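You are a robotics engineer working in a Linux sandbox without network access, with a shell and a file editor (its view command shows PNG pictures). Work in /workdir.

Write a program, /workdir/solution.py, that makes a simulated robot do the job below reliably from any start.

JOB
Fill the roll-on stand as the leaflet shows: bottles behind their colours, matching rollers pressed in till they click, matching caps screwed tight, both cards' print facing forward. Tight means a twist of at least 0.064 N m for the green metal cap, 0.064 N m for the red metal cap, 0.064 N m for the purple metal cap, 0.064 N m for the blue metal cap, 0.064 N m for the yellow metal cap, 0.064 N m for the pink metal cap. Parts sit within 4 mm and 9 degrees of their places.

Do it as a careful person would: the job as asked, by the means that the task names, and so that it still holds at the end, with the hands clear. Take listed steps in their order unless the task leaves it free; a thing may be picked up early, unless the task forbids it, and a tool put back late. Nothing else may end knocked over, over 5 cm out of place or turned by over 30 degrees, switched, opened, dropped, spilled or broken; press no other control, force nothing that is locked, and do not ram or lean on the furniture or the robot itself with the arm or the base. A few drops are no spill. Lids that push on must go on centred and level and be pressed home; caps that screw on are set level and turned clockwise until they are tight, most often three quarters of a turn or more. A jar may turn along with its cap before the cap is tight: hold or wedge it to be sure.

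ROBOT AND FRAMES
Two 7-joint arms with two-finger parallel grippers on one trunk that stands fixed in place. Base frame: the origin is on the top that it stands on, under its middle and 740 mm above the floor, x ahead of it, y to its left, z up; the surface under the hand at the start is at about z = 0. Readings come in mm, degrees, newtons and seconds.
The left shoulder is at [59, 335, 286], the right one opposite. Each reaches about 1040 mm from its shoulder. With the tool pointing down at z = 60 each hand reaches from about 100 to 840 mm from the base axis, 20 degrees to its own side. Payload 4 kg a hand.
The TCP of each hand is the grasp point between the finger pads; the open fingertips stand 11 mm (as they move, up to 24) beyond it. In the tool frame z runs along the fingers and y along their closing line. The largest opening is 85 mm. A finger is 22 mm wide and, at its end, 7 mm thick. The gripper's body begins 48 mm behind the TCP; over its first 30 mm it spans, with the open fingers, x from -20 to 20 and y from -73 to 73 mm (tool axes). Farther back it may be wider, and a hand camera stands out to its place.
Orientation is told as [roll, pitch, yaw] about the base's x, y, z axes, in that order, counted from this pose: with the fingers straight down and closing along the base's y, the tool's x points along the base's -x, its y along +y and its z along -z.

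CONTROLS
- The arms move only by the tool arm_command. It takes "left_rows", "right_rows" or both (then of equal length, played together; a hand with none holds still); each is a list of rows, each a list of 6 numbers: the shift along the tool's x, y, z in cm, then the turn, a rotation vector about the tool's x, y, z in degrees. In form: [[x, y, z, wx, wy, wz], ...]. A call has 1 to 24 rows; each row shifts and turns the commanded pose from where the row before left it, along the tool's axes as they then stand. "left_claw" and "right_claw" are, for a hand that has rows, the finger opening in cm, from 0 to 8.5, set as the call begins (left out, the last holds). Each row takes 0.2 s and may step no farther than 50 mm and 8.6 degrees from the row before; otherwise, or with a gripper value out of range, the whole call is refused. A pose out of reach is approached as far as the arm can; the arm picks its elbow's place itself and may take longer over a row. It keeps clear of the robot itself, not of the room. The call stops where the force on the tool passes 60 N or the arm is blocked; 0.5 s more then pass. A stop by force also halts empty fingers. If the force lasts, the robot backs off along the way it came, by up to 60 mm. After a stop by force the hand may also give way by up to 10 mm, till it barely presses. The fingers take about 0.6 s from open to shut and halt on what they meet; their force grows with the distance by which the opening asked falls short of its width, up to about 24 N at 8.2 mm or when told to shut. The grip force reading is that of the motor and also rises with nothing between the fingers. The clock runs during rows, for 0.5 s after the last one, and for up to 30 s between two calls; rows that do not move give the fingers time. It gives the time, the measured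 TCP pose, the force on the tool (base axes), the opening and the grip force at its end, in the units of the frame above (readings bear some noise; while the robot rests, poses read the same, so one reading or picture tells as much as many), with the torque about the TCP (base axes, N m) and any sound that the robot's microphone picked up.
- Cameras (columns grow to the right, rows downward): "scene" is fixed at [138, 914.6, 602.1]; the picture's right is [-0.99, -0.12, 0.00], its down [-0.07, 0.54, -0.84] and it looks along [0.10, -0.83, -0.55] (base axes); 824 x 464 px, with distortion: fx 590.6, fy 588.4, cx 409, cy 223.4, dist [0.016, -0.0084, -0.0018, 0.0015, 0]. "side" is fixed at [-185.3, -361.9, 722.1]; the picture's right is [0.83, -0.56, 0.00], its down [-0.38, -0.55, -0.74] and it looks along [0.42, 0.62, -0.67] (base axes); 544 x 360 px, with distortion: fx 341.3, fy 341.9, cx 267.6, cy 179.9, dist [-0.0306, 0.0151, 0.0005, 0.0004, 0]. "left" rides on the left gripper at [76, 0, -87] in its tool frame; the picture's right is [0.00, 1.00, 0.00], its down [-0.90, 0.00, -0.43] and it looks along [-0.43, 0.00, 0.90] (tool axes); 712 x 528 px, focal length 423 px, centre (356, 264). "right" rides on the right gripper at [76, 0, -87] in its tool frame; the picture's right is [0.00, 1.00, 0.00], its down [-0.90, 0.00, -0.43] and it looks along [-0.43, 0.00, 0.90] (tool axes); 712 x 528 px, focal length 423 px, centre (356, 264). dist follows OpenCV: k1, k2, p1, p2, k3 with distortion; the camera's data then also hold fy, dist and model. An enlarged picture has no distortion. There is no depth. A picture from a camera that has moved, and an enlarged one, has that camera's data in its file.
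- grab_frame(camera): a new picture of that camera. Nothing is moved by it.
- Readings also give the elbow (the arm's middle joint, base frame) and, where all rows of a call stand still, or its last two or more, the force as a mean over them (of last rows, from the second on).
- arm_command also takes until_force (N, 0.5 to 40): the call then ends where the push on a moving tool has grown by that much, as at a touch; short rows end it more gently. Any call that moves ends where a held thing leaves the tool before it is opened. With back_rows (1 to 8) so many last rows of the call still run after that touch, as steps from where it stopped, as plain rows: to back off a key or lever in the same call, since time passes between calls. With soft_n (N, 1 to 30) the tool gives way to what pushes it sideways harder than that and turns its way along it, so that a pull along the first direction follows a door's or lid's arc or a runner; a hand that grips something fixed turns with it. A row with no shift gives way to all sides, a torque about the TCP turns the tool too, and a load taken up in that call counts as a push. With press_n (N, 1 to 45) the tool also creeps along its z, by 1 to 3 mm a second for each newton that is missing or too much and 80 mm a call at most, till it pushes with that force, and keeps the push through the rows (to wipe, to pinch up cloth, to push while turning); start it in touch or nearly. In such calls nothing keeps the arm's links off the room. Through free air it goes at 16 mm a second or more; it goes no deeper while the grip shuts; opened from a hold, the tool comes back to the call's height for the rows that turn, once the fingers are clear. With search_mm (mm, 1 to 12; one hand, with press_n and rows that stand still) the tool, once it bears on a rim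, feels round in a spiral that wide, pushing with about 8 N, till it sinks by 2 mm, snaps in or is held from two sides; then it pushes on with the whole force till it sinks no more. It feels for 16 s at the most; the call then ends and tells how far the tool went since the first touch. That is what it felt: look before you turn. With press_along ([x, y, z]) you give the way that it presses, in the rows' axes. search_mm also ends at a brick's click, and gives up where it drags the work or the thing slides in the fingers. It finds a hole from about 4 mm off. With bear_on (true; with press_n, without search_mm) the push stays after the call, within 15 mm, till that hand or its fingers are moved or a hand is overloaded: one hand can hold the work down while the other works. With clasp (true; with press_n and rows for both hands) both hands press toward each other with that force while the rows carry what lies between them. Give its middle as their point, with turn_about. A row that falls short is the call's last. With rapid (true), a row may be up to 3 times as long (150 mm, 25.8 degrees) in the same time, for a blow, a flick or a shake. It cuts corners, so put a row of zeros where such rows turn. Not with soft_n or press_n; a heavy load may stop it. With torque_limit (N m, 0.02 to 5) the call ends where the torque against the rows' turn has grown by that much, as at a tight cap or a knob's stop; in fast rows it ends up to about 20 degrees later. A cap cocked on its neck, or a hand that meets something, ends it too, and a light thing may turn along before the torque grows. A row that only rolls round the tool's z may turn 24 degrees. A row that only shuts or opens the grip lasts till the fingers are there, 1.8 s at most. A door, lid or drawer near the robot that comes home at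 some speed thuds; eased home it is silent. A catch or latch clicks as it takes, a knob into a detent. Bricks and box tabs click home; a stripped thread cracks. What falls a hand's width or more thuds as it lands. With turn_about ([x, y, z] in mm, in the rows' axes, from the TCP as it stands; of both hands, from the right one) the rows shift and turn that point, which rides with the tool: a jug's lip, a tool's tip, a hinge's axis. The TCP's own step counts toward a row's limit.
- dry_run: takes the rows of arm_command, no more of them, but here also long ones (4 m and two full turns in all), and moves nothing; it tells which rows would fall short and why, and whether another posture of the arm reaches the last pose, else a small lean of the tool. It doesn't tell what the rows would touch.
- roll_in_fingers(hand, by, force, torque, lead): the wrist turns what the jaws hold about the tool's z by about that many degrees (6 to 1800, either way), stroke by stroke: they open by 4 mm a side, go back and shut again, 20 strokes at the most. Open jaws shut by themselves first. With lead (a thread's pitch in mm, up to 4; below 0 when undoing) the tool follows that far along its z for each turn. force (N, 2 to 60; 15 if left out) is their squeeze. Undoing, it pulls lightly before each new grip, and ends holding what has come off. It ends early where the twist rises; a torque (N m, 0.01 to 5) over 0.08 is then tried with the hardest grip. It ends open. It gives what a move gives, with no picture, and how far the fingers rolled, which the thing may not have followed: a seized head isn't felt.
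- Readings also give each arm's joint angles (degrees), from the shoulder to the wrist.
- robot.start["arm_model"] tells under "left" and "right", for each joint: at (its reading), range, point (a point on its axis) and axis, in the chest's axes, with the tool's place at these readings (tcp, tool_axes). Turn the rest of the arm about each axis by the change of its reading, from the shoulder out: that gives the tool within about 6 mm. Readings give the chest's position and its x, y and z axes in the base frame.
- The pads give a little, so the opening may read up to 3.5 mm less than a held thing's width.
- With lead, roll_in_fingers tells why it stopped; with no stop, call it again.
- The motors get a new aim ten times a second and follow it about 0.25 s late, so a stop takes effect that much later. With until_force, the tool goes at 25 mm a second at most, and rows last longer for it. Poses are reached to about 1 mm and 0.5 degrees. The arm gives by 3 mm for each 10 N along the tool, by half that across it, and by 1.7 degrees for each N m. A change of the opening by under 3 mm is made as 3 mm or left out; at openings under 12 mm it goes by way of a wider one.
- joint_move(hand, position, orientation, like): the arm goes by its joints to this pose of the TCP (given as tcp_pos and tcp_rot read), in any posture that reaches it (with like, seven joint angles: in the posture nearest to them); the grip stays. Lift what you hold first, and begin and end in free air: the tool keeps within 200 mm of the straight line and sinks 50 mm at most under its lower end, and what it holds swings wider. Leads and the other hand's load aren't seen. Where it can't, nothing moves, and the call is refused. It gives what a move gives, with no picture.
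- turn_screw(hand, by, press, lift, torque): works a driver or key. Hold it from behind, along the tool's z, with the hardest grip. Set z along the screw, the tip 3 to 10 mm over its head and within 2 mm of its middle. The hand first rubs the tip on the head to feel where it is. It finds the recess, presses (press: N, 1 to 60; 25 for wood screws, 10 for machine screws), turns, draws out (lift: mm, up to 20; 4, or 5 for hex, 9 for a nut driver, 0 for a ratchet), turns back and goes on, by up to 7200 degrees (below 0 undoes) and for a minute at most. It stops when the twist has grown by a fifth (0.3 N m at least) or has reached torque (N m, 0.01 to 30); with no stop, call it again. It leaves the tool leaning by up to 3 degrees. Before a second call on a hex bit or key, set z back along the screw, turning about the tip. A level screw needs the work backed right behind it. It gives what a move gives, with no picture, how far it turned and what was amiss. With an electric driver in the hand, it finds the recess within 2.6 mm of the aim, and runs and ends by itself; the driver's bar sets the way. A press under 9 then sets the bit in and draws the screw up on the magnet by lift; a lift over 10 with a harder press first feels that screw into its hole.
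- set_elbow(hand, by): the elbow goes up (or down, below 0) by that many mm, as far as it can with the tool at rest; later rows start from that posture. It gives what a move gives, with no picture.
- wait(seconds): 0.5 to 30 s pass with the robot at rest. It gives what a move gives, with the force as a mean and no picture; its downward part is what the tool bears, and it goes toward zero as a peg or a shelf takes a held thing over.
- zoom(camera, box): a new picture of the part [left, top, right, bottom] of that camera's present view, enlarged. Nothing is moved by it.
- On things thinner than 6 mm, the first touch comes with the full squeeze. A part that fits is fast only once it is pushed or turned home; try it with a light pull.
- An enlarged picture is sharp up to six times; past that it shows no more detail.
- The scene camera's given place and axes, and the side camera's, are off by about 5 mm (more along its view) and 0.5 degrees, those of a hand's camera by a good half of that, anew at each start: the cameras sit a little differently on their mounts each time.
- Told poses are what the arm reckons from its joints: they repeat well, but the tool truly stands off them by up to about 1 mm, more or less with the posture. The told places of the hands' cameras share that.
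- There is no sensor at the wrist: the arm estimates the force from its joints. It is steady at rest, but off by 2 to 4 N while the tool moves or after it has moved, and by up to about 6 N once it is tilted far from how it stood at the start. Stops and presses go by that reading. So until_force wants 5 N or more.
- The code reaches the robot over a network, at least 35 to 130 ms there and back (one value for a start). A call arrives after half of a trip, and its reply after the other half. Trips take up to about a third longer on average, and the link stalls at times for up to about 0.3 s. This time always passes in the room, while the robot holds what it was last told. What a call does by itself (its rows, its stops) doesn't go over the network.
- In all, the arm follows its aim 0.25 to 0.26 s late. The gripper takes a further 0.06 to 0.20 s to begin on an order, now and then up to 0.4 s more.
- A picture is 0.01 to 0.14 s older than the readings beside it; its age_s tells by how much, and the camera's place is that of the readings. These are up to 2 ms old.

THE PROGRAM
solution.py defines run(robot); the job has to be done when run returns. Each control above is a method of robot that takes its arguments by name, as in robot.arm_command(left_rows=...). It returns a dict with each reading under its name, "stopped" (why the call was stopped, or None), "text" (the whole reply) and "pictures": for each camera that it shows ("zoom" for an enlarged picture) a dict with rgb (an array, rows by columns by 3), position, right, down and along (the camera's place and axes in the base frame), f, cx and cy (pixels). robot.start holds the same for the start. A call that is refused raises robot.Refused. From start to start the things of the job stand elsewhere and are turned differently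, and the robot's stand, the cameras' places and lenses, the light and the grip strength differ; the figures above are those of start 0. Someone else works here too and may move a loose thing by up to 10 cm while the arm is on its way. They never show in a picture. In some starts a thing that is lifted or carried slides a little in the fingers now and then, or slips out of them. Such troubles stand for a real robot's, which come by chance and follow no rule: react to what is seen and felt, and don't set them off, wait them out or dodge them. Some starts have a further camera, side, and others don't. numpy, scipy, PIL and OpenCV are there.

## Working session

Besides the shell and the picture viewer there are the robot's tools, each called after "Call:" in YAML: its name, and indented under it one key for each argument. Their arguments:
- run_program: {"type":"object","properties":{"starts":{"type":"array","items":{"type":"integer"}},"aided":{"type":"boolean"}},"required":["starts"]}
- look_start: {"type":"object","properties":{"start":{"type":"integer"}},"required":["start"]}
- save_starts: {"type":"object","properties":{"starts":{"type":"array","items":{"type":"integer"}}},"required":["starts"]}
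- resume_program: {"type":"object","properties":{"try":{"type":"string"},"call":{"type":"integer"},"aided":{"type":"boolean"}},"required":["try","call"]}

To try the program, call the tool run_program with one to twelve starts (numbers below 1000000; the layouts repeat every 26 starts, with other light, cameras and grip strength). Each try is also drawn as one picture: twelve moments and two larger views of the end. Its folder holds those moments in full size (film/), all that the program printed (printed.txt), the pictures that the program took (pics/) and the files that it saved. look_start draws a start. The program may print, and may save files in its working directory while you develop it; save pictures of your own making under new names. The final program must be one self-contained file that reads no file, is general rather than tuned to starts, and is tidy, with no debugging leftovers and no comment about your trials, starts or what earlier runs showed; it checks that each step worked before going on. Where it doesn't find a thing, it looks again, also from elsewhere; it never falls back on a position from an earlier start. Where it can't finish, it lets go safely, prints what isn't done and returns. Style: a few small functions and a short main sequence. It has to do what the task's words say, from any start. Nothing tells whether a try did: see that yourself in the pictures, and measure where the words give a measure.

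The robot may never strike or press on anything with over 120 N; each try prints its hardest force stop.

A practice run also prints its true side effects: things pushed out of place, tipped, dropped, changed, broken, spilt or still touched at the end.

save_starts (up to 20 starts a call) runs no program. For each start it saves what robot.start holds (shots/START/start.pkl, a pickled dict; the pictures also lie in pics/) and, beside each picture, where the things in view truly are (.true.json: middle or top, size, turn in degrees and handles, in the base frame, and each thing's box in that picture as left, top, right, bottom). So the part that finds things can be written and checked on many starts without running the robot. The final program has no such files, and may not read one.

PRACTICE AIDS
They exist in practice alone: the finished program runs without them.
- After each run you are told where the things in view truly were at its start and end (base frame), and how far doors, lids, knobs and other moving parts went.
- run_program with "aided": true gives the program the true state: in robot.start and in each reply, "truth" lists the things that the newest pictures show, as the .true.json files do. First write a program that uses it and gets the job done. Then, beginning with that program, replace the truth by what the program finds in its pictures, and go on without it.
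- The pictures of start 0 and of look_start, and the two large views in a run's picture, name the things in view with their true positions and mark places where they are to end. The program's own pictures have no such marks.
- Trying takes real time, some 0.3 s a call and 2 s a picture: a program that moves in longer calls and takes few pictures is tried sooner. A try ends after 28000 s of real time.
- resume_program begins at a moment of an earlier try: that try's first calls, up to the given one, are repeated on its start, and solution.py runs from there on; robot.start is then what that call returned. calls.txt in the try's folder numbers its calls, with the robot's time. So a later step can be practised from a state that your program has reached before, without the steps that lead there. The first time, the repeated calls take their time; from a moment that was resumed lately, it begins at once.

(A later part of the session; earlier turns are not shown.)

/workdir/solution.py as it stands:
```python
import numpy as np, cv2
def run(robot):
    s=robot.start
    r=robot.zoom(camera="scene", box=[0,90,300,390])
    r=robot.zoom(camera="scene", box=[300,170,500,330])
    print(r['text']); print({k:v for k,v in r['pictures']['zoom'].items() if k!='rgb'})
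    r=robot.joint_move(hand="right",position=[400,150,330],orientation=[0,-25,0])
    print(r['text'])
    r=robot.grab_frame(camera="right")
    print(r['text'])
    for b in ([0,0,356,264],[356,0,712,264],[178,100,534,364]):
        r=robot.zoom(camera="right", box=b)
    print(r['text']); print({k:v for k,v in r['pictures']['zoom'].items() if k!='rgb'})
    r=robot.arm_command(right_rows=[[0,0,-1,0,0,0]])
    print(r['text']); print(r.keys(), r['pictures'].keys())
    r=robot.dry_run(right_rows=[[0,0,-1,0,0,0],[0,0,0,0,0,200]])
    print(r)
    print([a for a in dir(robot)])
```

View /workdir/runs/003_start0/pics/004_right.png

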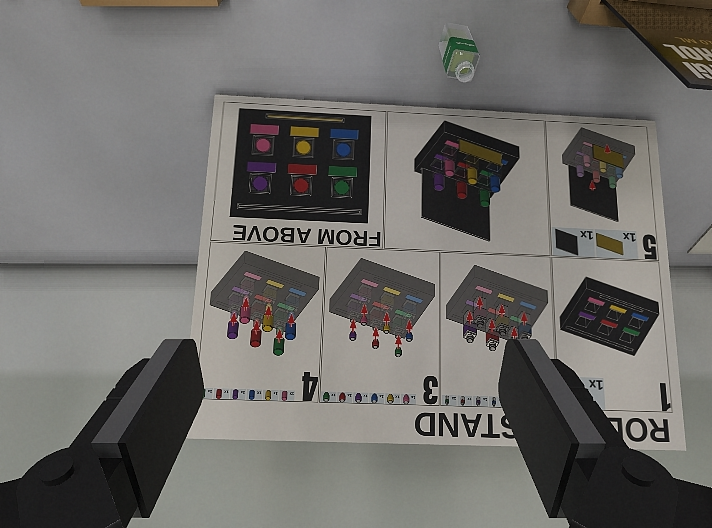

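View /workdir/runs/003_start0/pics/007_zoom.png

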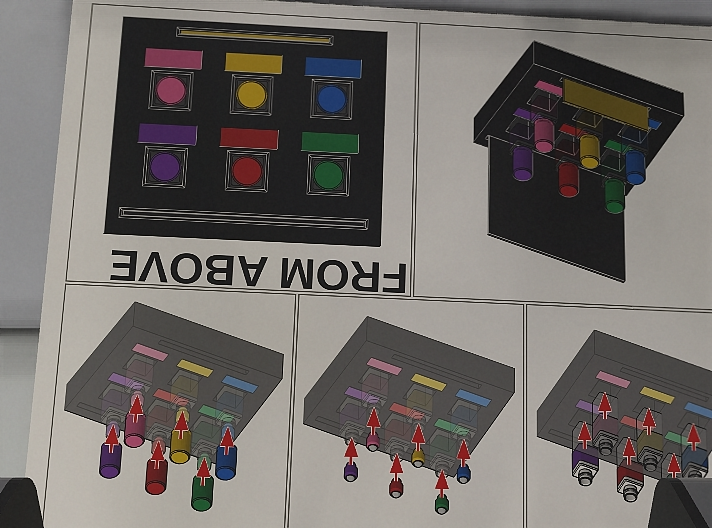

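View /workdir/runs/003_start0/film.png

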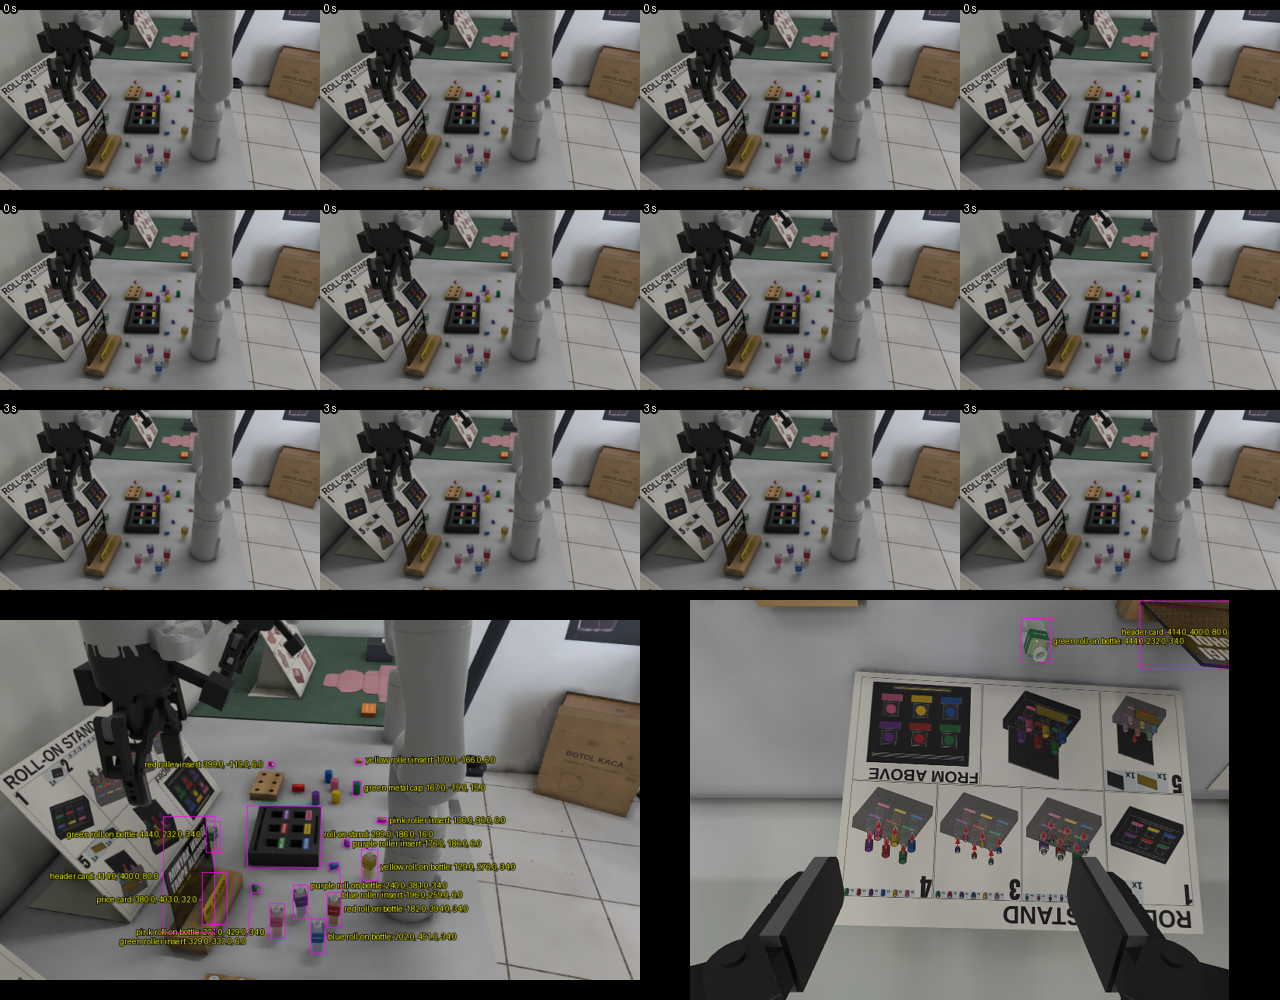

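```bash
cd /workdir; cat > dev/base0.py <<'E'
import numpy as np, cv2, time, pickle
from scipy.spatial.transform import Rotation as Rot
np.set_printoptions(precision=2, suppress=True, linewidth=200)
R0=np.diag([-1.,1.,-1.])
def rpy2R(r): return Rot.from_euler('xyz',r,degrees=True).as_matrix()@R0
def R2rpy(R): return Rot.from_matrix(R@R0.T).as_euler('xyz',degrees=True)
def ori(yaw,tilt=0.): return Rot.from_euler('z',yaw,degrees=True).as_matrix()@Rot.from_euler('y',tilt,degrees=True).as_matrix()@R0
class Arm:
    def __init__(s,robot,h):
        s.robot,s.h=robot,h; s.upd(robot.start); s.sync()
    def upd(s,r):
        s.r=r; s.p=np.array(r[s.h+'_tcp_pos']); s.R=rpy2R(r[s.h+'_tcp_rot']); s.F=np.array(r[s.h+'_contact_force']); s.M=np.array(r[s.h+'_moment']); s.w=r[s.h+'_opening']; s.q=np.array(r[s.h+'_joint angles'])
    def sync(s): s.cp,s.cR=s.p.copy(),s.R.copy()
    def rows(s,p,R,step=45,ang=8):
        p=np.array(p,float)
        rv=Rot.from_matrix(s.cR.T@R).as_rotvec()
        n=int(max(1,np.ceil(np.linalg.norm(p-s.cp)/step),np.ceil(np.degrees(np.linalg.norm(rv))/ang)))
        out=[];Rk=s.cR
        for k in range(n):
            out.append([*(Rk.T@(p-s.cp)/n/10),*np.degrees(rv/n)]); Rk=Rk@Rot.from_rotvec(rv/n).as_matrix()
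        return [[float(v) for v in r] for r in out]
    def go(s,p,R=None,claw=None,step=45,ang=8,hold=0,tag='',**kw):
        R=s.cR if R is None else R
        rows=s.rows(p,R,step,ang)+[[0]*6]*hold
        t=time.time()
        for i in range(0,len(rows),24):
            a={s.h+'_rows':rows[i:i+24],**kw}
            if claw is not None: a[s.h+'_claw']=claw/10
            r=s.robot.arm_command(**a); s.upd(r)
            if r['stopped']: break
        s.cp,s.cR=np.array(p,float),R
        s.show(tag,t)
        if r['stopped']: s.sync()
        return r
    def show(s,tag,t):
        r=s.r
        extra=[l for l in r['text'].split('\n') if not l.startswith(('left_','right_','chest','time','left joints','right joints'))]
        print(f"[{r['time']:.1f} {time.time()-t:.1f}s] {tag} {s.h} p{s.p} err{s.p-s.cp} rerr{np.degrees(Rot.from_matrix(s.R@s.cR.T).as_rotvec())} F{s.F} M{s.M} w{s.w} gf{r[s.h+'_gripper_force']}",r['stopped'] or '',extra or '')
    def jm(s,p,R,**kw):
        t=time.time()
        r=s.robot.joint_move(hand=s.h,position=[float(v) for v in p],orientation=[float(v) for v in R2rpy(R)],**kw); s.upd(r); s.cp,s.cR=np.array(p,float),R; s.show('jm',t); return r
    def grab(s):
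        return s.robot.grab_frame(camera=s.h)['pictures'][s.h]
    def cam(s):
        P=s.p+s.R@[76,0,-87]; A=s.R@np.array([[0,1,0],[-.9026,0,-.4305],[-.4305,0,.9026]]).T
        return P,A
    def zoom_at(s,X,k=4):
        P,A=s.cam(); c=A.T@(np.array(X)-P); u,v=356+422.8*c[0]/c[2],264+422.8*c[1]/c[2]
        w,h=712/k,528/k
        u=np.clip(u,w/2,712-w/2); v=np.clip(v,h/2,528-h/2)
        return s.robot.zoom(camera=s.h,box=[int(u-w/2),int(v-h/2),int(u+w/2),int(v+h/2)])['pictures']['zoom']
def cam_pose(X,dist,yaw,down):
    """tool pose whose camera looks at X from dist; down = angle of the view from vertical"""
    R=ori(yaw,25.5-down); al=R@[-.4305,0,.9026]
    return np.array(X)-al*dist-R@[76,0,-87],R
E
cat > dev/e1.py <<'E'
def run(robot):
    L,A=Arm(robot,'left'),Arm(robot,'right')
    t=time.time()
    A.go(*cam_pose([299,186,32],230,5,0)); A.grab(); A.zoom_at([299,186,32],2)
    A.go(*cam_pose([399,-119,6],200,-45,0)); A.zoom_at([399,-119,6],6)
    A.go(*cam_pose([318,-8,9],200,0,0)); A.grab(); A.zoom_at([318,-8,9],6)
    A.go([300,100,250],ori(0)); 
    A.go(*cam_pose([444,232,40],220,40,50)); A.zoom_at([444,232,40],3)
    A.go([300,100,250],ori(0)); 
    L.go(*cam_pose([400,400,80],330,-5,40)); L.grab()
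    L.go(*cam_pose([400,400,30],330,-5,0)); L.grab()
    print(time.time()-t)
E
cat dev/base0.py dev/e1.py > solution.py
```

```text
(no output)
```

Call:
run_program:
  starts: [0]

```text
start 0: the program ran to its end; ended at 15 s after 16 calls; force stops 0; side effects: none; picture: runs/004_start0/film.png
truly, at the start (base frame, mm): roll-on stand middle [299.0, 186.0, 16.0], turned -85.0 degrees; green roll-on bottle middle [444.0, 232.0, 34.0], turned -99.0 degrees; red roll-on bottle middle [182.0, 394.0, 34.0], turned -90.0 degrees; purple roll-on bottle middle [240.0, 381.0, 34.0], turned -67.0 degrees; blue roll-on bottle middle [202.0, 451.0, 34.0], turned -83.0 degrees; yellow roll-on bottle middle [129.0, 276.0, 34.0], turned -122.0 degrees; pink roll-on bottle middle [271.0, 429.0, 34.0], turned -86.0 degrees; header card middle [414.0, 400.0, 80.0], turned -95.0 degrees; price card middle [380.0, 403.0, 32.0], turned -95.0 degrees; green roller insert middle [329.0, 337.0, 6.0], turned -130.0 degrees; red roller insert middle [399.0, -119.0, 6.0], turned -135.0 degrees; purple roller insert middle [176.0, 186.0, 6.0], turned 22.0 degrees; blue roller insert middle [196.0, 259.0, 6.0], turned 119.0 degrees; yellow roller insert middle [170.0, -166.0, 6.0], turned 79.0 degrees; pink roller insert middle [106.0, 96.0, 6.0], turned 86.0 degrees; green metal cap middle [167.0, -15.0, 15.0], turned -94.0 degrees
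truly, at the end (base frame, mm): roll-on stand middle [299.0, 186.0, 16.0], turned -85.0 degrees; green roll-on bottle middle [444.0, 232.0, 34.0], turned -99.0 degrees; red roll-on bottle middle [182.0, 394.0, 34.0], turned -90.0 degrees; purple roll-on bottle middle [240.0, 381.0, 34.0], turned -67.0 degrees; blue roll-on bottle middle [202.0, 451.0, 34.0], turned -83.0 degrees; yellow roll-on bottle middle [129.0, 276.0, 34.0], turned -122.0 degrees; pink roll-on bottle middle [271.0, 429.0, 34.0], turned -86.0 degrees; header card middle [414.0, 400.0, 80.0], turned -95.0 degrees; price card middle [380.0, 403.0, 32.0], turned -95.0 degrees; green roller insert middle [329.0, 337.0, 6.0], turned -130.0 degrees; red roller insert middle [399.0, -119.0, 6.0], turned -135.0 degrees; purple roller insert middle [176.0, 186.0, 6.0], turned 22.0 degrees; blue roller insert middle [196.0, 259.0, 6.0], turned 119.0 degrees; yellow roller insert middle [170.0, -166.0, 6.0], turned 79.0 degrees; pink roller insert middle [106.0, 96.0, 6.0], turned 86.0 degrees; green metal cap middle [167.0, -15.0, 15.0], turned -94.0 degrees
[1.8 1.4s]  right p[329.2 189.9 150.9] err[-0.83  1.19  0.14] rerr[-0.19  0.08  0.29] F[ 0.3 -1.  -0.1] M[ 0.4   0.04 -0.1 ] w85.1 gf0.2  
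[4.1 1.3s]  right p[ 420.5 -141.5   94.7] err[-0.52 -0.48 -0.06] rerr[ 0.13  0.01 -0.14] F[-1.3 -1.4 -1.5] M[ 0.29 -0.16 -0.24] w85.1 gf0.1  
[5.9 1.1s]  right p[349.   -7.3  97.4] err[-0.15  0.7  -0.36] rerr[-0.09 -0.1   0.04] F[-1.5 -2.4 -2.1] M[ 0.38  0.04 -0.18] w85.1 gf0.1  
[7.6 1.1s]  right p[299.8 100.3 250.4] err[-0.2  0.3  0.4] rerr[ 0.1 -0.2 -0.1] F[-1.7 -1.6 -0.5] M[ 0.17 -0.39  0.04] w85.1 gf0.1  
[9.3 1.2s]  right p[395.6 191.6 134.4] err[0.09 0.28 0.63] rerr[-0.07 -0.06  0.06] F[-2.4 -1.2 -1.3] M[ 0.22 -0.57 -0.12] w85.1 gf0.0  
[11.1 1.3s]  right p[299.3  99.7 250. ] err[-0.7 -0.3  0. ] rerr[ 0.2 -0.2  0.1] F[-2.4 -1.   0.2] M[ 0.33 -0.55 -0.15] w85.1 gf0.0  
[12.4 1.4s]  left p[283.4 410.2 267.2] err[-0.29  0.02 -0.4 ] rerr[-0.01 -0.1   0.3 ] F[ 0.4 -2.   1. ] M[0.53 0.06 0.11] w85.1 gf0.0  
[15.0 1.9s]  left p[430.6 397.8 248.8] err[-0.43  0.51  0.04] rerr[ 0.18 -0.02 -0.09] F[ 0.8 -1.   1.9] M[ 0.23  0.16 -0.07] w85.1 gf0.0  
16.07998561859131
```

```bash
cd /workdir; cat > dev/mont.py <<'E'
import sys,cv2,numpy as np,glob
# usage: mont.py out cols scale files...
out,cols,sc=sys.argv[1],int(sys.argv[2]),float(sys.argv[3])
fs=sys.argv[4:]
ims=[]
for f in fs:
    im=cv2.imread(f); im=cv2.resize(im,None,fx=sc,fy=sc,interpolation=cv2.INTER_AREA)
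    cv2.putText(im,f.split('/')[-1][:-4],(3,14),0,.45,(0,255,255),1); ims.append(im)
H=max(i.shape[0] for i in ims);W=max(i.shape[1] for i in ims)
ims=[cv2.copyMakeBorder(i,0,H-i.shape[0],0,W-i.shape[1],0) for i in ims]
while len(ims)%cols: ims.append(ims[0]*0)
cv2.imwrite(out,np.vstack([np.hstack(ims[i:i+cols]) for i in range(0,len(ims),cols)]))
E
ls runs/004_start0/pics/*.png; python3 dev/mont.py dev/v.png 2 1 $(ls runs/004_start0/pics/*.png | grep -v 000_ | sed -n '2p;3p;5p;6p;7p;8p')
```

```text
runs/004_start0/pics/000_left.png
runs/004_start0/pics/000_right.png
runs/004_start0/pics/000_scene.png
runs/004_start0/pics/000_side.png
runs/004_start0/pics/002_right.png
runs/004_start0/pics/003_zoom.png
runs/004_start0/pics/005_zoom.png
runs/004_start0/pics/008_right.png
runs/004_start0/pics/009_zoom.png
runs/004_start0/pics/012_zoom.png
runs/004_start0/pics/016_left.png
runs/004_start0/pics/018_left.png
```

View /workdir/dev/v.png

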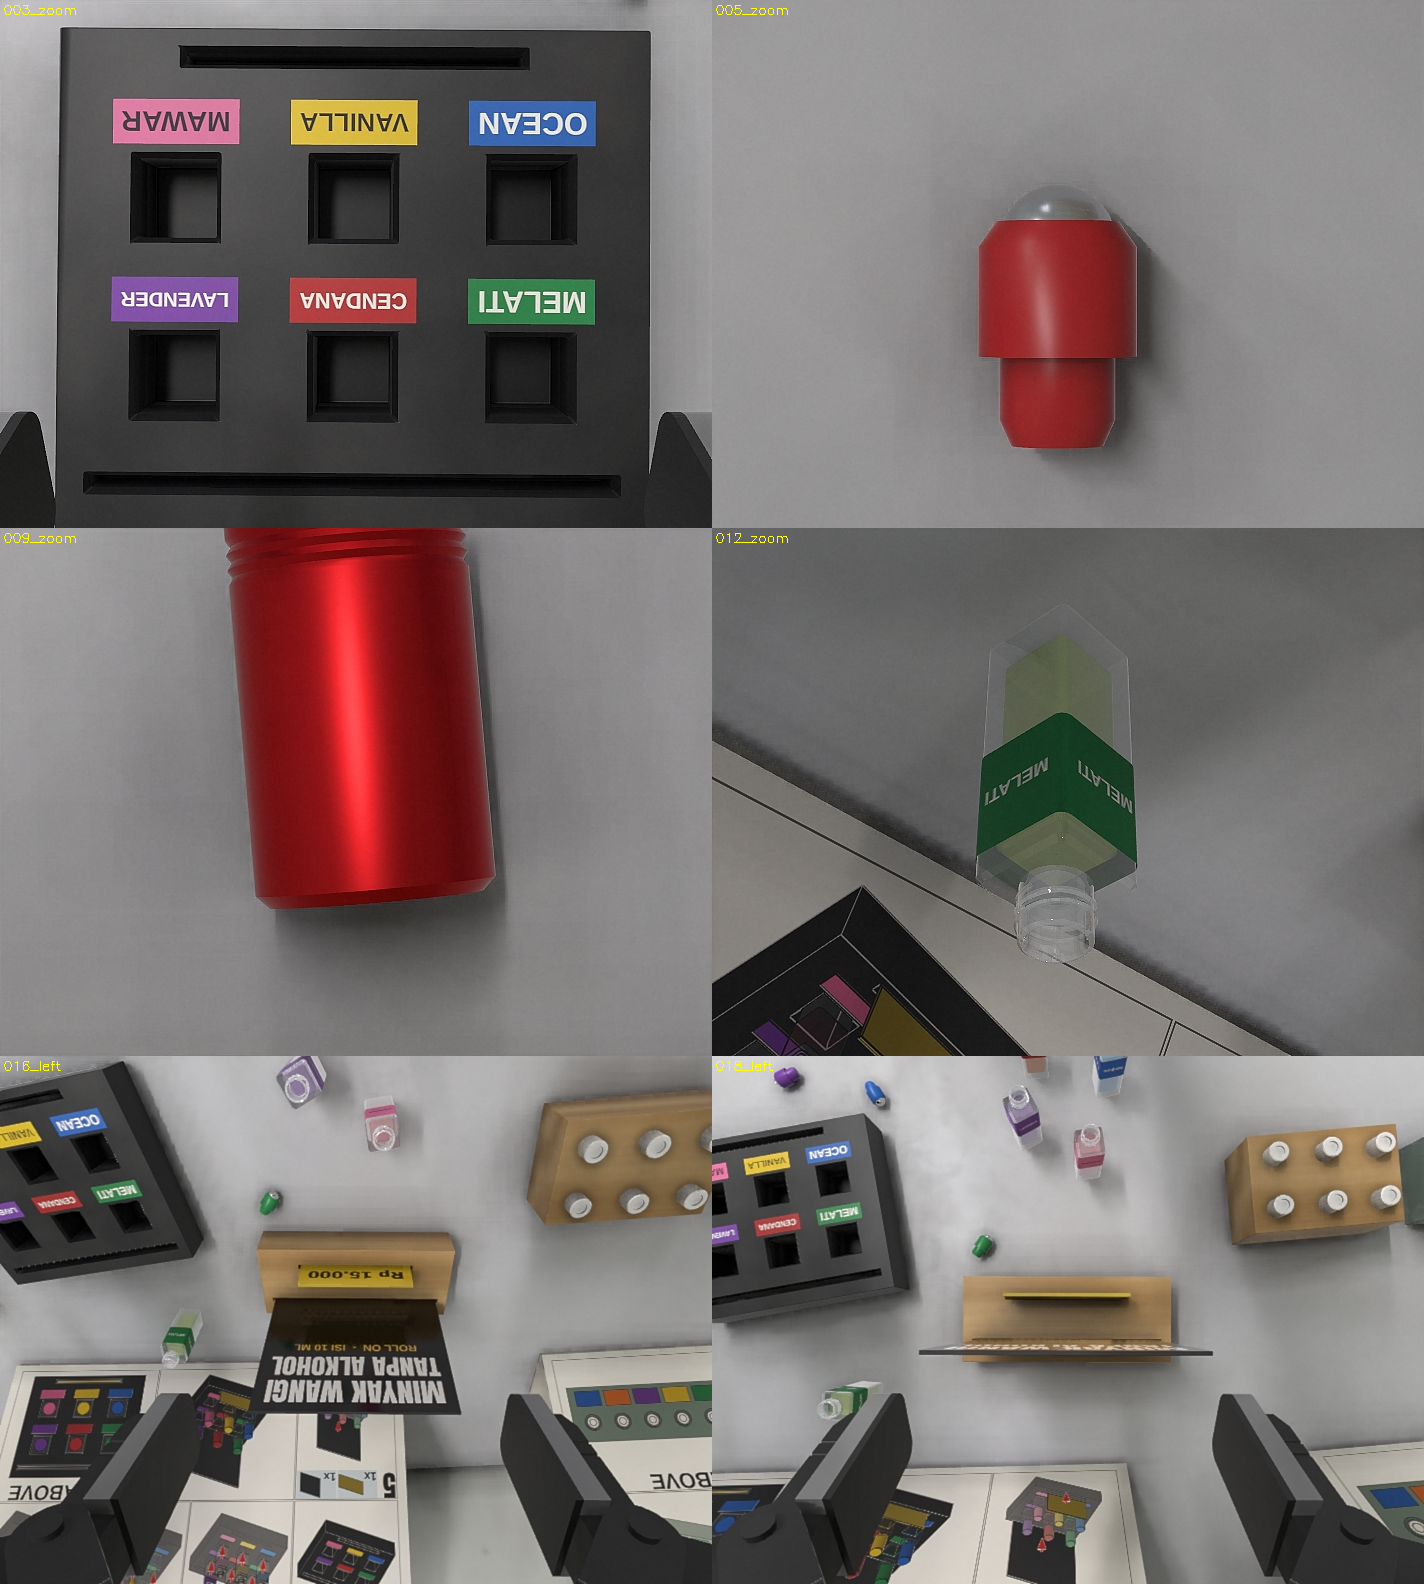

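```bash
cd /workdir; cat > dev/e2.py <<'E'
def run(robot):
    L,A=Arm(robot,'left'),Arm(robot,'right')
    X=np.array([350,-100,300.])
    A.go(X,ori(0),hold=2)
    L.go(*cam_pose(X+[0,0,80],500,-90,90),hold=2)
    out=[]
    def shot(T,k):
        p=L.zoom_at(T,k); out.append((p,A.p.copy(),A.R.copy(),A.w))
    shot(X+[0,0,90],2)
    A.go(X,claw=12,hold=5); shot(X+[0,0,20],5)
    A.go(X,ori(90),claw=85,hold=3); shot(X+[0,0,90],2)
    for w in (85,50,30,20,12,0):
        A.go(X,claw=w,hold=5); shot(X+[0,0,30],4)
        A.grab()
    pickle.dump(out,open('grip.pkl','wb'))
E
cat dev/base0.py dev/e2.py > solution.py
```

```text
(no output)
```

Call:
run_program:
  starts: [0]

```text
start 0: the program ran to its end; ended at 25 s after 25 calls; force stops 0; side effects: none; picture: runs/005_start0/film.png
truly, at the start (base frame, mm): roll-on stand middle [299.0, 186.0, 16.0], turned -85.0 degrees; green roll-on bottle middle [444.0, 232.0, 34.0], turned -99.0 degrees; red roll-on bottle middle [182.0, 394.0, 34.0], turned -90.0 degrees; purple roll-on bottle middle [240.0, 381.0, 34.0], turned -67.0 degrees; blue roll-on bottle middle [202.0, 451.0, 34.0], turned -83.0 degrees; yellow roll-on bottle middle [129.0, 276.0, 34.0], turned -122.0 degrees; pink roll-on bottle middle [271.0, 429.0, 34.0], turned -86.0 degrees; header card middle [414.0, 400.0, 80.0], turned -95.0 degrees; price card middle [380.0, 403.0, 32.0], turned -95.0 degrees; green roller insert middle [329.0, 337.0, 6.0], turned -130.0 degrees; red roller insert middle [399.0, -119.0, 6.0], turned -135.0 degrees; purple roller insert middle [176.0, 186.0, 6.0], turned 22.0 degrees; blue roller insert middle [196.0, 259.0, 6.0], turned 119.0 degrees; yellow roller insert middle [170.0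, -166.0, 6.0], turned 79.0 degrees; pink roller insert middle [106.0, 96.0, 6.0], turned 86.0 degrees; green metal cap middle [167.0, -15.0, 15.0], turned -94.0 degrees
truly, at the end (base frame, mm): roll-on stand middle [299.0, 186.0, 16.0], turned -85.0 degrees; green roll-on bottle middle [444.0, 232.0, 34.0], turned -99.0 degrees; red roll-on bottle middle [182.0, 394.0, 34.0], turned -90.0 degrees; purple roll-on bottle middle [240.0, 381.0, 34.0], turned -67.0 degrees; blue roll-on bottle middle [202.0, 451.0, 34.0], turned -83.0 degrees; yellow roll-on bottle middle [129.0, 276.0, 34.0], turned -122.0 degrees; pink roll-on bottle middle [271.0, 429.0, 34.0], turned -86.0 degrees; header card middle [414.0, 400.0, 80.0], turned -95.0 degrees; price card middle [380.0, 403.0, 32.0], turned -95.0 degrees; green roller insert middle [329.0, 337.0, 6.0], turned -130.0 degrees; red roller insert middle [399.0, -119.0, 6.0], turned -135.0 degrees; purple roller insert middle [176.0, 186.0, 6.0], turned 22.0 degrees; blue roller insert middle [196.0, 259.0, 6.0], turned 119.0 degrees; yellow roller insert middle [170.0, -166.0, 6.0], turned 79.0 degrees; pink roller insert middle [106.0, 96.0, 6.0], turned 86.0 degrees; green metal cap middle [167.0, -15.0, 15.0], turned -94.0 degrees
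[1.8 1.4s]  right p[350.2 -99.9 299.7] err[ 0.2  0.1 -0.3] rerr[ 0.1 -0.1 -0.2] F[-0.7  0.3 -1. ] M[ 0.14 -0.14 -0.03] w85.1 gf0.1  
[5.5 2.3s]  left p[349.6 288.8 411.4] err[-0.4   0.04  0.25] rerr[-0.2  -0.09 -0.12] F[-0.3 -1.6  1. ] M[0.35 0.06 0.16] w85.1 gf0.0  
[8.0 1.6s]  right p[350.2 -99.8 299.6] err[ 0.2  0.2 -0.4] rerr[-0.  -0.1 -0.2] F[-0.7  0.3 -1.1] M[ 0.15 -0.14 -0.04] w11.8 gf0.0  
[12.3 2.9s]  right p[350.1 -99.9 300.3] err[0.1 0.1 0.3] rerr[-0.1 -0.1 -0.1] F[-1.3 -0.5 -0.2] M[ 0.06 -0.21 -0.2 ] w85.1 gf0.1  
[14.1 1.0s]  right p[350.  -99.9 300.2] err[0.  0.1 0.2] rerr[-0.1 -0.1 -0.1] F[-1.3 -0.5 -0.1] M[ 0.05 -0.21 -0.2 ] w85.1 gf0.0  
[16.3 1.3s]  right p[ 350.  -100.   300.2] err[0.  0.  0.2] rerr[-0.1 -0.1 -0.1] F[-1.3 -0.6  0. ] M[ 0.05 -0.23 -0.19] w50.3 gf0.0  
[18.4 1.4s]  right p[350.  -99.9 300.2] err[0.  0.1 0.2] rerr[-0.1 -0.1 -0.1] F[-1.4 -0.5 -0.1] M[ 0.05 -0.22 -0.2 ] w30.3 gf0.0  
[20.4 1.4s]  right p[ 350.  -100.   300.1] err[0.  0.  0.1] rerr[-0.1 -0.1 -0.1] F[-1.3 -0.5 -0.1] M[ 0.05 -0.21 -0.19] w20.4 gf0.0  
[22.7 1.2s]  right p[350.  -99.9 300.1] err[0.  0.1 0.1] rerr[-0.1 -0.1 -0.1] F[-1.3 -0.5 -0.1] M[ 0.05 -0.21 -0.19] w12.6 gf0.1  
[24.8 1.3s]  right p[ 350.1 -100.   300.1] err[0.1 0.  0.1] rerr[-0.1 -0.1 -0.1] F[-1.3 -0.6 -0.1] M[ 0.06 -0.21 -0.19] w0.0 gf18.3
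```

```bash
cd /workdir; ls runs/005_start0; cat > dev/g1.py <<'E'
import pickle,numpy as np,cv2
o=pickle.load(open('runs/005_start0/grip.pkl','rb'))
def ortho(i,ax,xr,zr,s,off=0):
    p,P,R,w=o[i]
    xs=np.arange(xr[0],xr[1],1/s); zs=np.arange(zr[0],zr[1],1/s)
    X,Z=np.meshgrid(xs,zs); T=np.zeros(X.shape+(3,)); T[...,ax]=X; T[...,2]=Z
    oth=1-ax; sg=np.sign((p['position']-P)@R[:,oth]); T[...,oth]=sg*off
    W=T@R.T+P-p['position']
    d=W@p['along']; u=p['cx']+p['f']*(W@p['right'])/d-.5; v=p['cy']+p['f']*(W@p['down'])/d-.5
    im=cv2.remap(p['rgb'],u.astype('f'),v.astype('f'),cv2.INTER_CUBIC)[...,::-1]
    im=((im/255.)**.55*255).astype('u1').copy()
    st=20 if s<4 else 10
    for x in range(-200,201,st):
        c=int((x-xr[0])*s); ov=im.copy(); cv2.line(ov,(c,0),(c,9999),(0,0,255) if x==0 else (255,255,0),1); im=cv2.addWeighted(im,.7,ov,.3,0); cv2.putText(im,str(x),(c+1,10),0,.33,(0,0,255))
    for z in range(-300,101,st):
        c=int((z-zr[0])*s); ov=im.copy(); cv2.line(ov,(0,c),(9999,c),(0,0,255) if z==0 else (255,255,0),1); im=cv2.addWeighted(im,.7,ov,.3,0); cv2.putText(im,str(z),(0,c-1),0,.33,(0,0,255))
    cv2.putText(im,'w=%.1f'%w,(30,30),0,.6,(0,255,0),2)
    return im
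a=np.hstack([ortho(0,0,(-110,130),(-250,40),2.5),ortho(2,1,(-120,120),(-250,40),2.5)])
b=np.hstack([ortho(1,0,(-40,40),(-70,30),5,10),ortho(4,1,(-80,80),(-70,30),5,11)])
c=np.hstack([ortho(i,1,(-5,75),(-70,30),5,11) for i in (5,7,8)])
cv2.imwrite('dev/v.png',np.vstack([a,b,c]))
E
python3 dev/g1.py
```

```text
calls.txt
film
film.png
grip.pkl
pics
printed.txt
solution.py
```

View /workdir/dev/v.png

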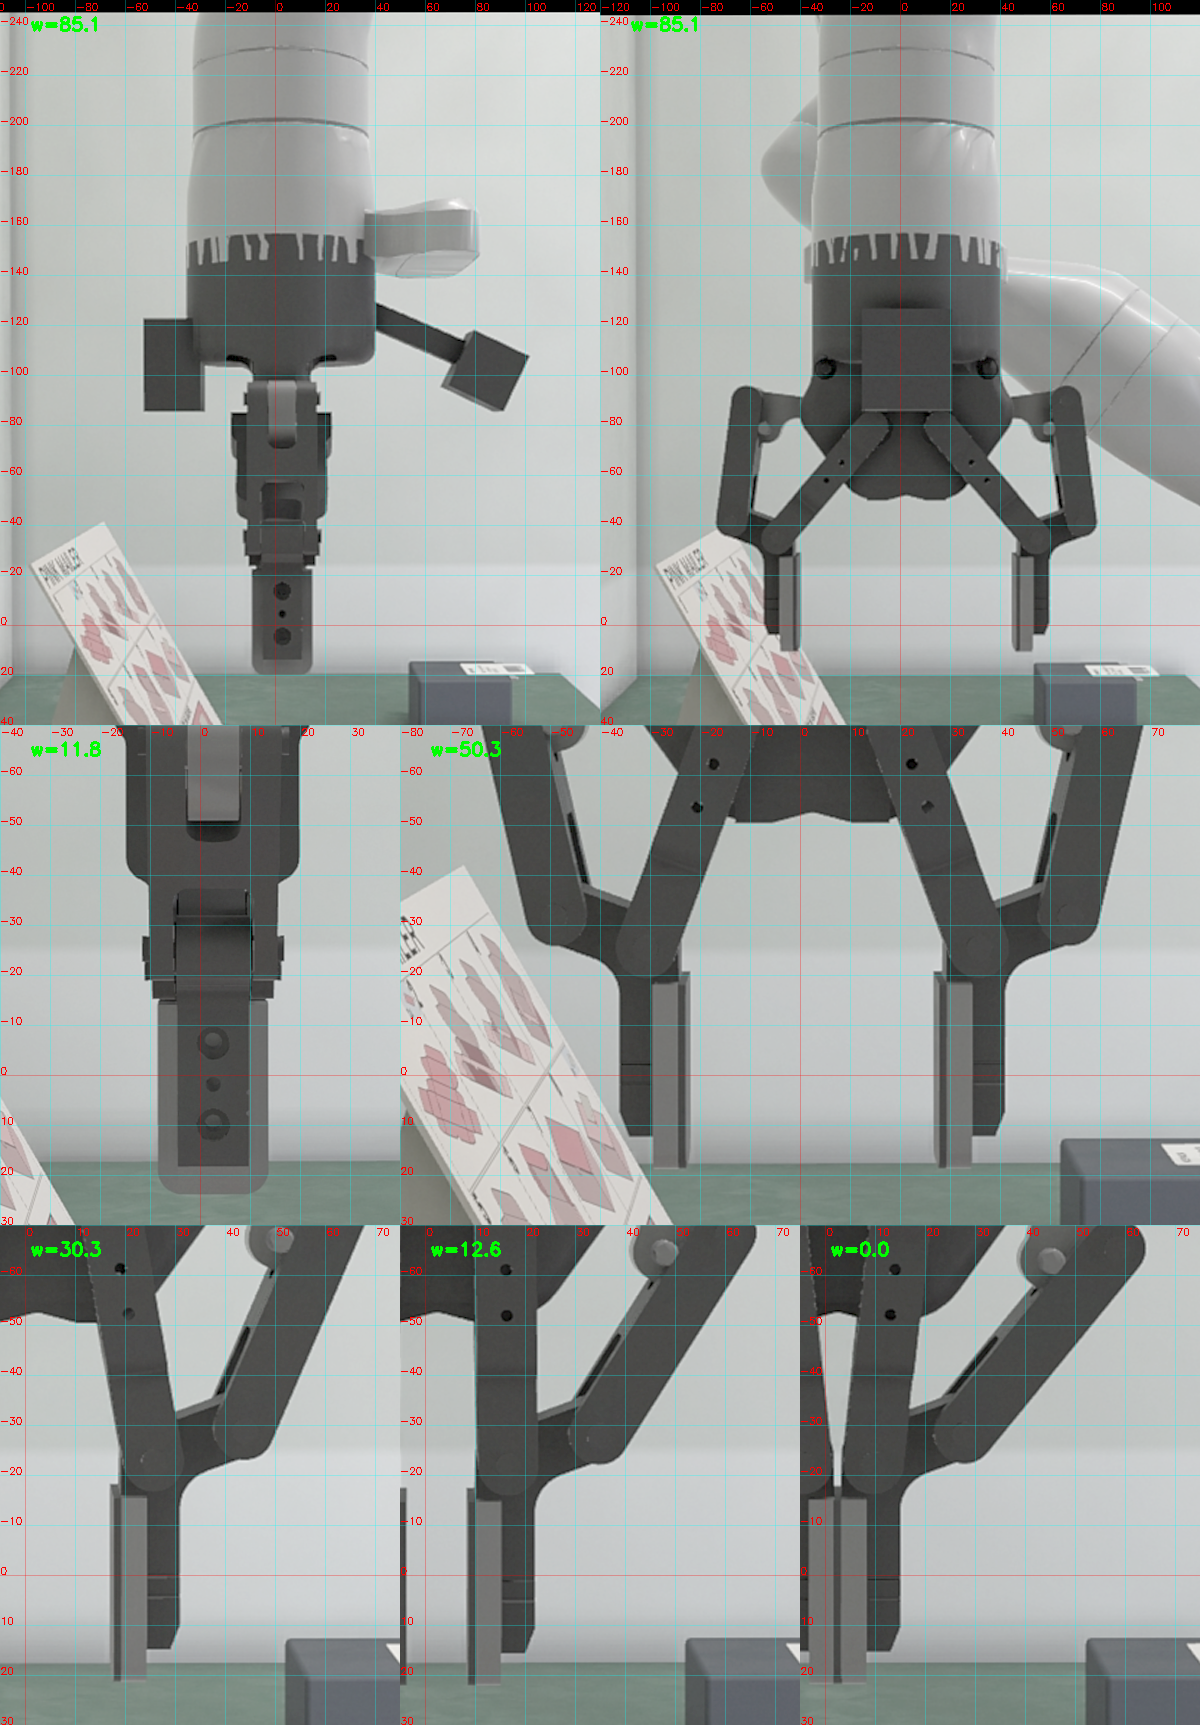

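```bash
cd /workdir; cat > dev/truth.py <<'E'
import pickle, json, glob, numpy as np
def truth(s):
    T={}
    for f in sorted(glob.glob(f'/workdir/shots/{s}/pics/*.true.json')):
        for t in json.load(open(f))['things']: T[t['name']]=t
    return T
E
cat > dev/r1.py <<'E'
import sys; sys.path.insert(0,'dev')
from truth import *
B={'L':np.array([60,330]),'R':np.array([60,-330])}
for s in range(26):
    T=truth(s); st=T['roll-on stand']; a=np.radians(st['yaw']); ex=np.array([np.cos(a),np.sin(a)]); ey=np.array([-ex[1],ex[0]])
    P=[np.array(st['centre'][:2])+ex*x+ey*y for x in (-48,0,48) for y in (-22,26)]
    d={h:[np.linalg.norm(p-B[h]) for p in P] for h in B}
    bo=[t['centre'][:2] for n,t in T.items() if 'bottle' in n]
    bad=[(int(np.linalg.norm(b-B['L'])),int(np.linalg.norm(b-B['R']))) for b in bo]
    bad=[b for b in bad if not any(240<x<715 for x in b)]
    h=T['header card']; p=T['price card']
    print(s,{h:(int(min(v)),int(max(v))) for h,v in d.items()},'bottles',bad,'cards',[int(np.linalg.norm(h['centre'][:2]-B[k])) for k in B],h['yaw']-p['yaw'], np.round((np.array(p['centre'][:2])-h['centre'][:2])@[-np.sin(np.radians(h['yaw'])),np.cos(np.radians(h['yaw']))]))
E
python3 dev/r1.py
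```

```text
0 {'L': (234, 329), 'R': (516, 623)} bottles [(137, 734), (187, 733), (186, 793), (233, 787)] cards [360, 811] 0.0 -34.0
1 {'L': (174, 239), 'R': (537, 644)} bottles [] cards [419, 683] 0.0 -34.0
2 {'L': (149, 251), 'R': (552, 629)} bottles [(214, 743)] cards [474, 783] 0.0 -34.0
3 {'L': (222, 323), 'R': (457, 565)} bottles [(171, 760)] cards [304, 758] 0.0 -34.0
4 {'L': (305, 367), 'R': (365, 469)} bottles [] cards [327, 694] 0.0 -34.0
5 {'L': (268, 320), 'R': (439, 546)} bottles [] cards [435, 679] 0.0 -34.0
6 {'L': (260, 358), 'R': (439, 517)} bottles [] cards [477, 643] 0.0 -34.0
7 {'L': (181, 280), 'R': (481, 587)} bottles [(113, 730), (209, 758), (181, 717)] cards [367, 783] 0.0 -34.0
8 {'L': (198, 303), 'R': (523, 607)} bottles [] cards [453, 676] 0.0 -35.0
9 {'L': (632, 739), 'R': (230, 285)} bottles [] cards [669, 496] 0.0 -35.0
10 {'L': (641, 737), 'R': (191, 263)} bottles [] cards [685, 417] 0.0 -34.0
11 {'L': (185, 268), 'R': (551, 659)} bottles [] cards [478, 738] 0.0 -34.0
12 {'L': (253, 350), 'R': (473, 580)} bottles [(222, 775), (153, 740)] cards [298, 766] 0.0 -34.0
13 {'L': (189, 242), 'R': (559, 658)} bottles [] cards [483, 751] 0.0 -34.0
14 {'L': (228, 335), 'R': (429, 536)} bottles [(193, 765)] cards [325, 714] 0.0 -34.0
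15 {'L': (170, 271), 'R': (546, 643)} bottles [] cards [509, 761] 0.0 -35.0
16 {'L': (212, 267), 'R': (509, 614)} bottles [] cards [473, 752] 0.0 -34.0
17 {'L': (646, 750), 'R': (167, 225)} bottles [] cards [686, 355] 0.0 -34.0
18 {'L': (299, 399), 'R': (443, 550)} bottles [] cards [378, 739] 0.0 -34.0
19 {'L': (254, 333), 'R': (465, 571)} bottles [] cards [507, 665] 0.0 -33.0
20 {'L': (161, 267), 'R': (553, 652)} bottles [] cards [478, 771] 0.0 -34.0
21 {'L': (778, 884), 'R': (172, 269)} bottles [(756, 97)] cards [653, 274] 0.0 -33.0
22 {'L': (198, 286), 'R': (446, 527)} bottles [(236, 796), (189, 720)] cards [314, 782] 0.0 -33.0
23 {'L': (205, 308), 'R': (435, 541)} bottles [(102, 720)] cards [348, 697] 0.0 -34.0
24 {'L': (233, 329), 'R': (475, 582)} bottles [(237, 788), (136, 758)] cards [392, 683] 0.0 -34.0
25 {'L': (202, 285), 'R': (500, 602)} bottles [] cards [385, 819] 0.0 -34.0
```

Call:
save_starts:
  starts: [26,47,52,100021]

```text
shots/26: start.pkl, pics/000_scene.true.json, pics/000_right.true.json, pics/000_left.true.json, pics/000_side.true.json
shots/47: start.pkl, pics/000_scene.true.json, pics/000_right.true.json, pics/000_left.true.json, pics/000_side.true.json
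shots/52: start.pkl, pics/000_scene.true.json, pics/000_right.true.json, pics/000_left.true.json, pics/000_side.true.json
shots/100021: start.pkl, pics/000_scene.true.json, pics/000_right.true.json, pics/000_left.true.json, pics/000_side.true.json
```

```bash
cd /workdir; python3 -c "
import sys; sys.path.insert(0,'dev')
from truth import *
for s in (0,26,52,21,47,100021,100021%26):
    T=truth(s); d=pickle.load(open(f'shots/{s}/start.pkl','rb'))
    print(s,list(d['pictures']),d['left_tcp_pos'],d['right_tcp_pos'],d['pictures']['scene']['position'],d['pictures']['left']['f'],d['pictures']['left']['rgb'].shape,[(T[n]['centre'][:2],T[n]['yaw']) for n in ('roll-on stand','header card','red roll-on bottle','red roller insert')], d['arm_model']['left']['point'][0])
"
```

```text
0 ['scene', 'right', 'left', 'side'] [372.8, 509.2, 347.6] [375.9, 25.0, 348.0] [138.  914.6 602.1] 422.8 (528, 712, 3) [([299.0, 186.0], -85.0), ([414.0, 400.0], -95.0), ([182.0, 394.0], -90.0), ([399.0, -119.0], -135.0)] [60.0, 330.0, -128.3]
26 ['scene', 'right', 'left', 'side'] [363.1, 553.3, 327.7] [371.9, 58.9, 336.0] [ 472.1 -467.4  683.2] 422.8 (528, 712, 3) [([299.0, 186.0], -85.0), ([414.0, 400.0], -95.0), ([182.0, 394.0], -90.0), ([399.0, -119.0], -135.0)] [60.0, 330.0, -128.3]
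52 ['scene', 'right', 'left', 'side'] [427.5, 594.0, 315.4] [376.7, 5.6, 271.2] [-264.4 -366.6  664.9] 422.8 (528, 712, 3) [([299.0, 186.0], -85.0), ([414.0, 400.0], -95.0), ([182.0, 394.0], -90.0), ([399.0, -119.0], -135.0)] [60.0, 330.0, -128.3]
21 ['scene', 'right', 'left', 'side'] [543.0, -18.8, 327.9] [64.6, -801.9, 288.6] [-377.8 -978.1  867. ] 422.8 (528, 712, 3) [([211.0, -487.0], -97.0), ([327.0, -267.0], -99.0), ([85.0, -223.0], -111.0), ([108.0, -524.0], -157.0)] [60.0, 330.0, -128.3]Traceback (most recent call last):
  File "<string>", line 6, in <module>
    print(s,list(d['pictures']),d['left_tcp_pos'],d['right_tcp_pos'],d['pictures']['scene']['position'],d['pictures']['left']['f'],d['pictures']['left']['rgb'].shape,[(T[n]['centre'][:2],T[n]['yaw']) for n in ('roll-on stand','header card','red roll-on bottle','red roller insert')], d['arm_model']['left']['point'][0])
                                                                                                                                                                        ~^^^
KeyError: 'red roll-on bottle'
```

```bash
cd /workdir; python3 -c "
import sys; sys.path.insert(0,'dev')
from truth import *
for s in (47,100021,100021%26):
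    T=truth(s); d=pickle.load(open(f'shots/{s}/start.pkl','rb'))
    print(s,list(d['pictures']),d['left_tcp_pos'],d['right_tcp_pos'],[(T[n]['centre'][:2],T[n]['yaw']) for n in ('roll-on stand','header card','red roll-on bottle','red roller insert') if n in T])
"
```

```text
47 ['scene', 'right', 'left', 'side'] [543.2, -11.3, 340.6] [63.0, -677.1, 348.7] [([211.0, -487.0], -97.0), ([327.0, -267.0], -99.0), ([108.0, -524.0], -157.0)]
100021 ['scene', 'right', 'left', 'side'] [474.9, 618.4, 300.8] [376.0, 9.0, 282.3] [([252.0, 186.0], -102.0), ([440.0, 396.0], -86.0), ([282.0, 439.0], -116.0), ([234.0, -109.0], 119.0)]
25 ['scene', 'right', 'left', 'side'] [423.9, 621.7, 252.5] [373.4, 43.2, 249.5] [([252.0, 186.0], -102.0), ([440.0, 396.0], -86.0), ([282.0, 439.0], -116.0), ([234.0, -109.0], 119.0)]
```

```bash
cd /workdir; cat > dev/kin0.py <<'E'
BASE={'left':np.array([60.,330.]),'right':np.array([60.,-330.])}
def wrap(a): return (a+180)%360-180
def joints(h,p,R):
    W=p-309.5*R[:,2]; d=W[:2]-BASE[h]; rho=np.hypot(*d); dz=W[2]-285.8; D=np.hypot(rho,dz)
    if not 110<D<735: return None
    az=np.arctan2(d[1],d[0]); j4=np.pi-np.arccos((421**2+314.5**2-D*D)/(2*421*314.5))
    j2=np.pi/2-np.arctan2(dz,rho)-np.arccos((421**2+D*D-314.5**2)/(2*421*D))
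    F=Rot.from_euler('ZY',[az,j2+j4]).as_matrix()
    M=F.T@R
    j6=np.arccos(np.clip(M[2,2],-1,1)); j5=np.arctan2(M[1,2],M[0,2]); j7=np.arctan2(M[2,1],-M[2,0])+np.pi
    s=1 if h=='left' else -1
    return wrap(np.degrees([-s*az,j2,0,j4,s*j5,j6,s*j7]))
def split(h,p,R):
    """wrist azimuth, lean vector and spin of the tool"""
    z=R[:,2]; ax=np.cross([0,0,-1],z); n=np.linalg.norm(ax); lean=ax/max(n,1e-9)*np.arctan2(n,-z[2])
    U=Rot.from_rotvec(-lean).as_matrix()@R
    d=(p-309.5*z)[:2]-BASE[h]; az=np.degrees(np.arctan2(d[1],d[0]))
    return az,lean,wrap(np.degrees(np.arctan2(U[1,0],U[0,0]))-az)
def arc(h,p0,R0_,p1,R1,n):
    a0,l0,s0=split(h,p0,R0_); a1,l1,s1=split(h,p1,R1)
    r0=np.hypot(*((p0-309.5*R0_[:,2])[:2]-BASE[h])); r1=np.hypot(*((p1-309.5*R1[:,2])[:2]-BASE[h]))
    out=[]
    for t in np.linspace(0,1,n+1)[1:]:
        a=a0+(a1-a0)*t; R=Rot.from_rotvec(l0+(l1-l0)*t).as_matrix()@ori(a+s0+(s1-s0)*t+180)
        xy=BASE[h]+(r0+(r1-r0)*t)*np.array([np.cos(np.radians(a)),np.sin(np.radians(a))])+309.5*R[:2,2]
        out.append((np.array([*xy,p0[2]+(p1[2]-p0[2])*t]),R))
    return out
def travel(s,p,R,claw=None,hold=2,tag='',step=45):
    p=np.array(p,float)
    n=1
    while True:
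        P=[(s.cp,s.cR)]+arc(s.h,s.cp,s.cR,p,R,n)
        rows=[[*(a[1].T@(b[0]-a[0])/10),*Rot.from_matrix(a[1].T@b[1]).as_rotvec(degrees=True)] for a,b in zip(P,P[1:])]
        A=np.array(rows); k=max(np.linalg.norm(A[:,:3],axis=1).max()*10/step,np.linalg.norm(A[:,3:],axis=1).max()/8.4)
        if k<=1: break
        n=int(np.ceil(n*k))
    rows=A.tolist()+[[0]*6]*hold; t=time.time()
    for i in range(0,len(rows),24):
        a={s.h+'_rows':rows[i:i+24]}
        if claw is not None: a[s.h+'_claw']=claw/10
        r=s.robot.arm_command(**a); s.upd(r)
        if r['stopped']: break
    s.cp,s.cR=p,R; s.show(tag,t)
    if r['stopped']: s.sync()
    return r
Arm.travel=travel
E
cat > dev/e3.py <<'E'
def run(robot):
    L,A=Arm(robot,'left'),Arm(robot,'right')
    S=np.array([299,186,32.]); out=[]
    def shots(a,views):
        for yaw,dist,down in views:
            a.travel(*cam_pose(S,dist,yaw,down),hold=3)
            print('   q',a.q,joints(a.h,a.cp,a.cR))
            p=a.zoom_at(S,dist/130); out.append((a.h,p,a.p.copy(),a.R.copy(),a.q.copy()))
    L.travel([200,700,450],ori(200))
    shots(A,[(20,330,0),(-30,330,25),(-90,330,0),(-130,330,25),(-130,330,-15),(-180,330,25),(-180,330,0),(100,330,25),(100,330,0),(150,220,25),(-120,220,25),(-120,450,25),(-120,330,50)])
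    A.travel([300,-450,450],ori(160))
    shots(L,[(200,330,25),(270,330,0),(270,330,25),(310,330,0),(310,330,25),(60,330,25),(60,330,0),(0,330,-10),(0,220,25),(100,400,35)])
    pickle.dump(out,open('cal.pkl','wb'))
E
cat dev/base0.py dev/kin0.py dev/e3.py > solution.py
```

```text
(no output)
```

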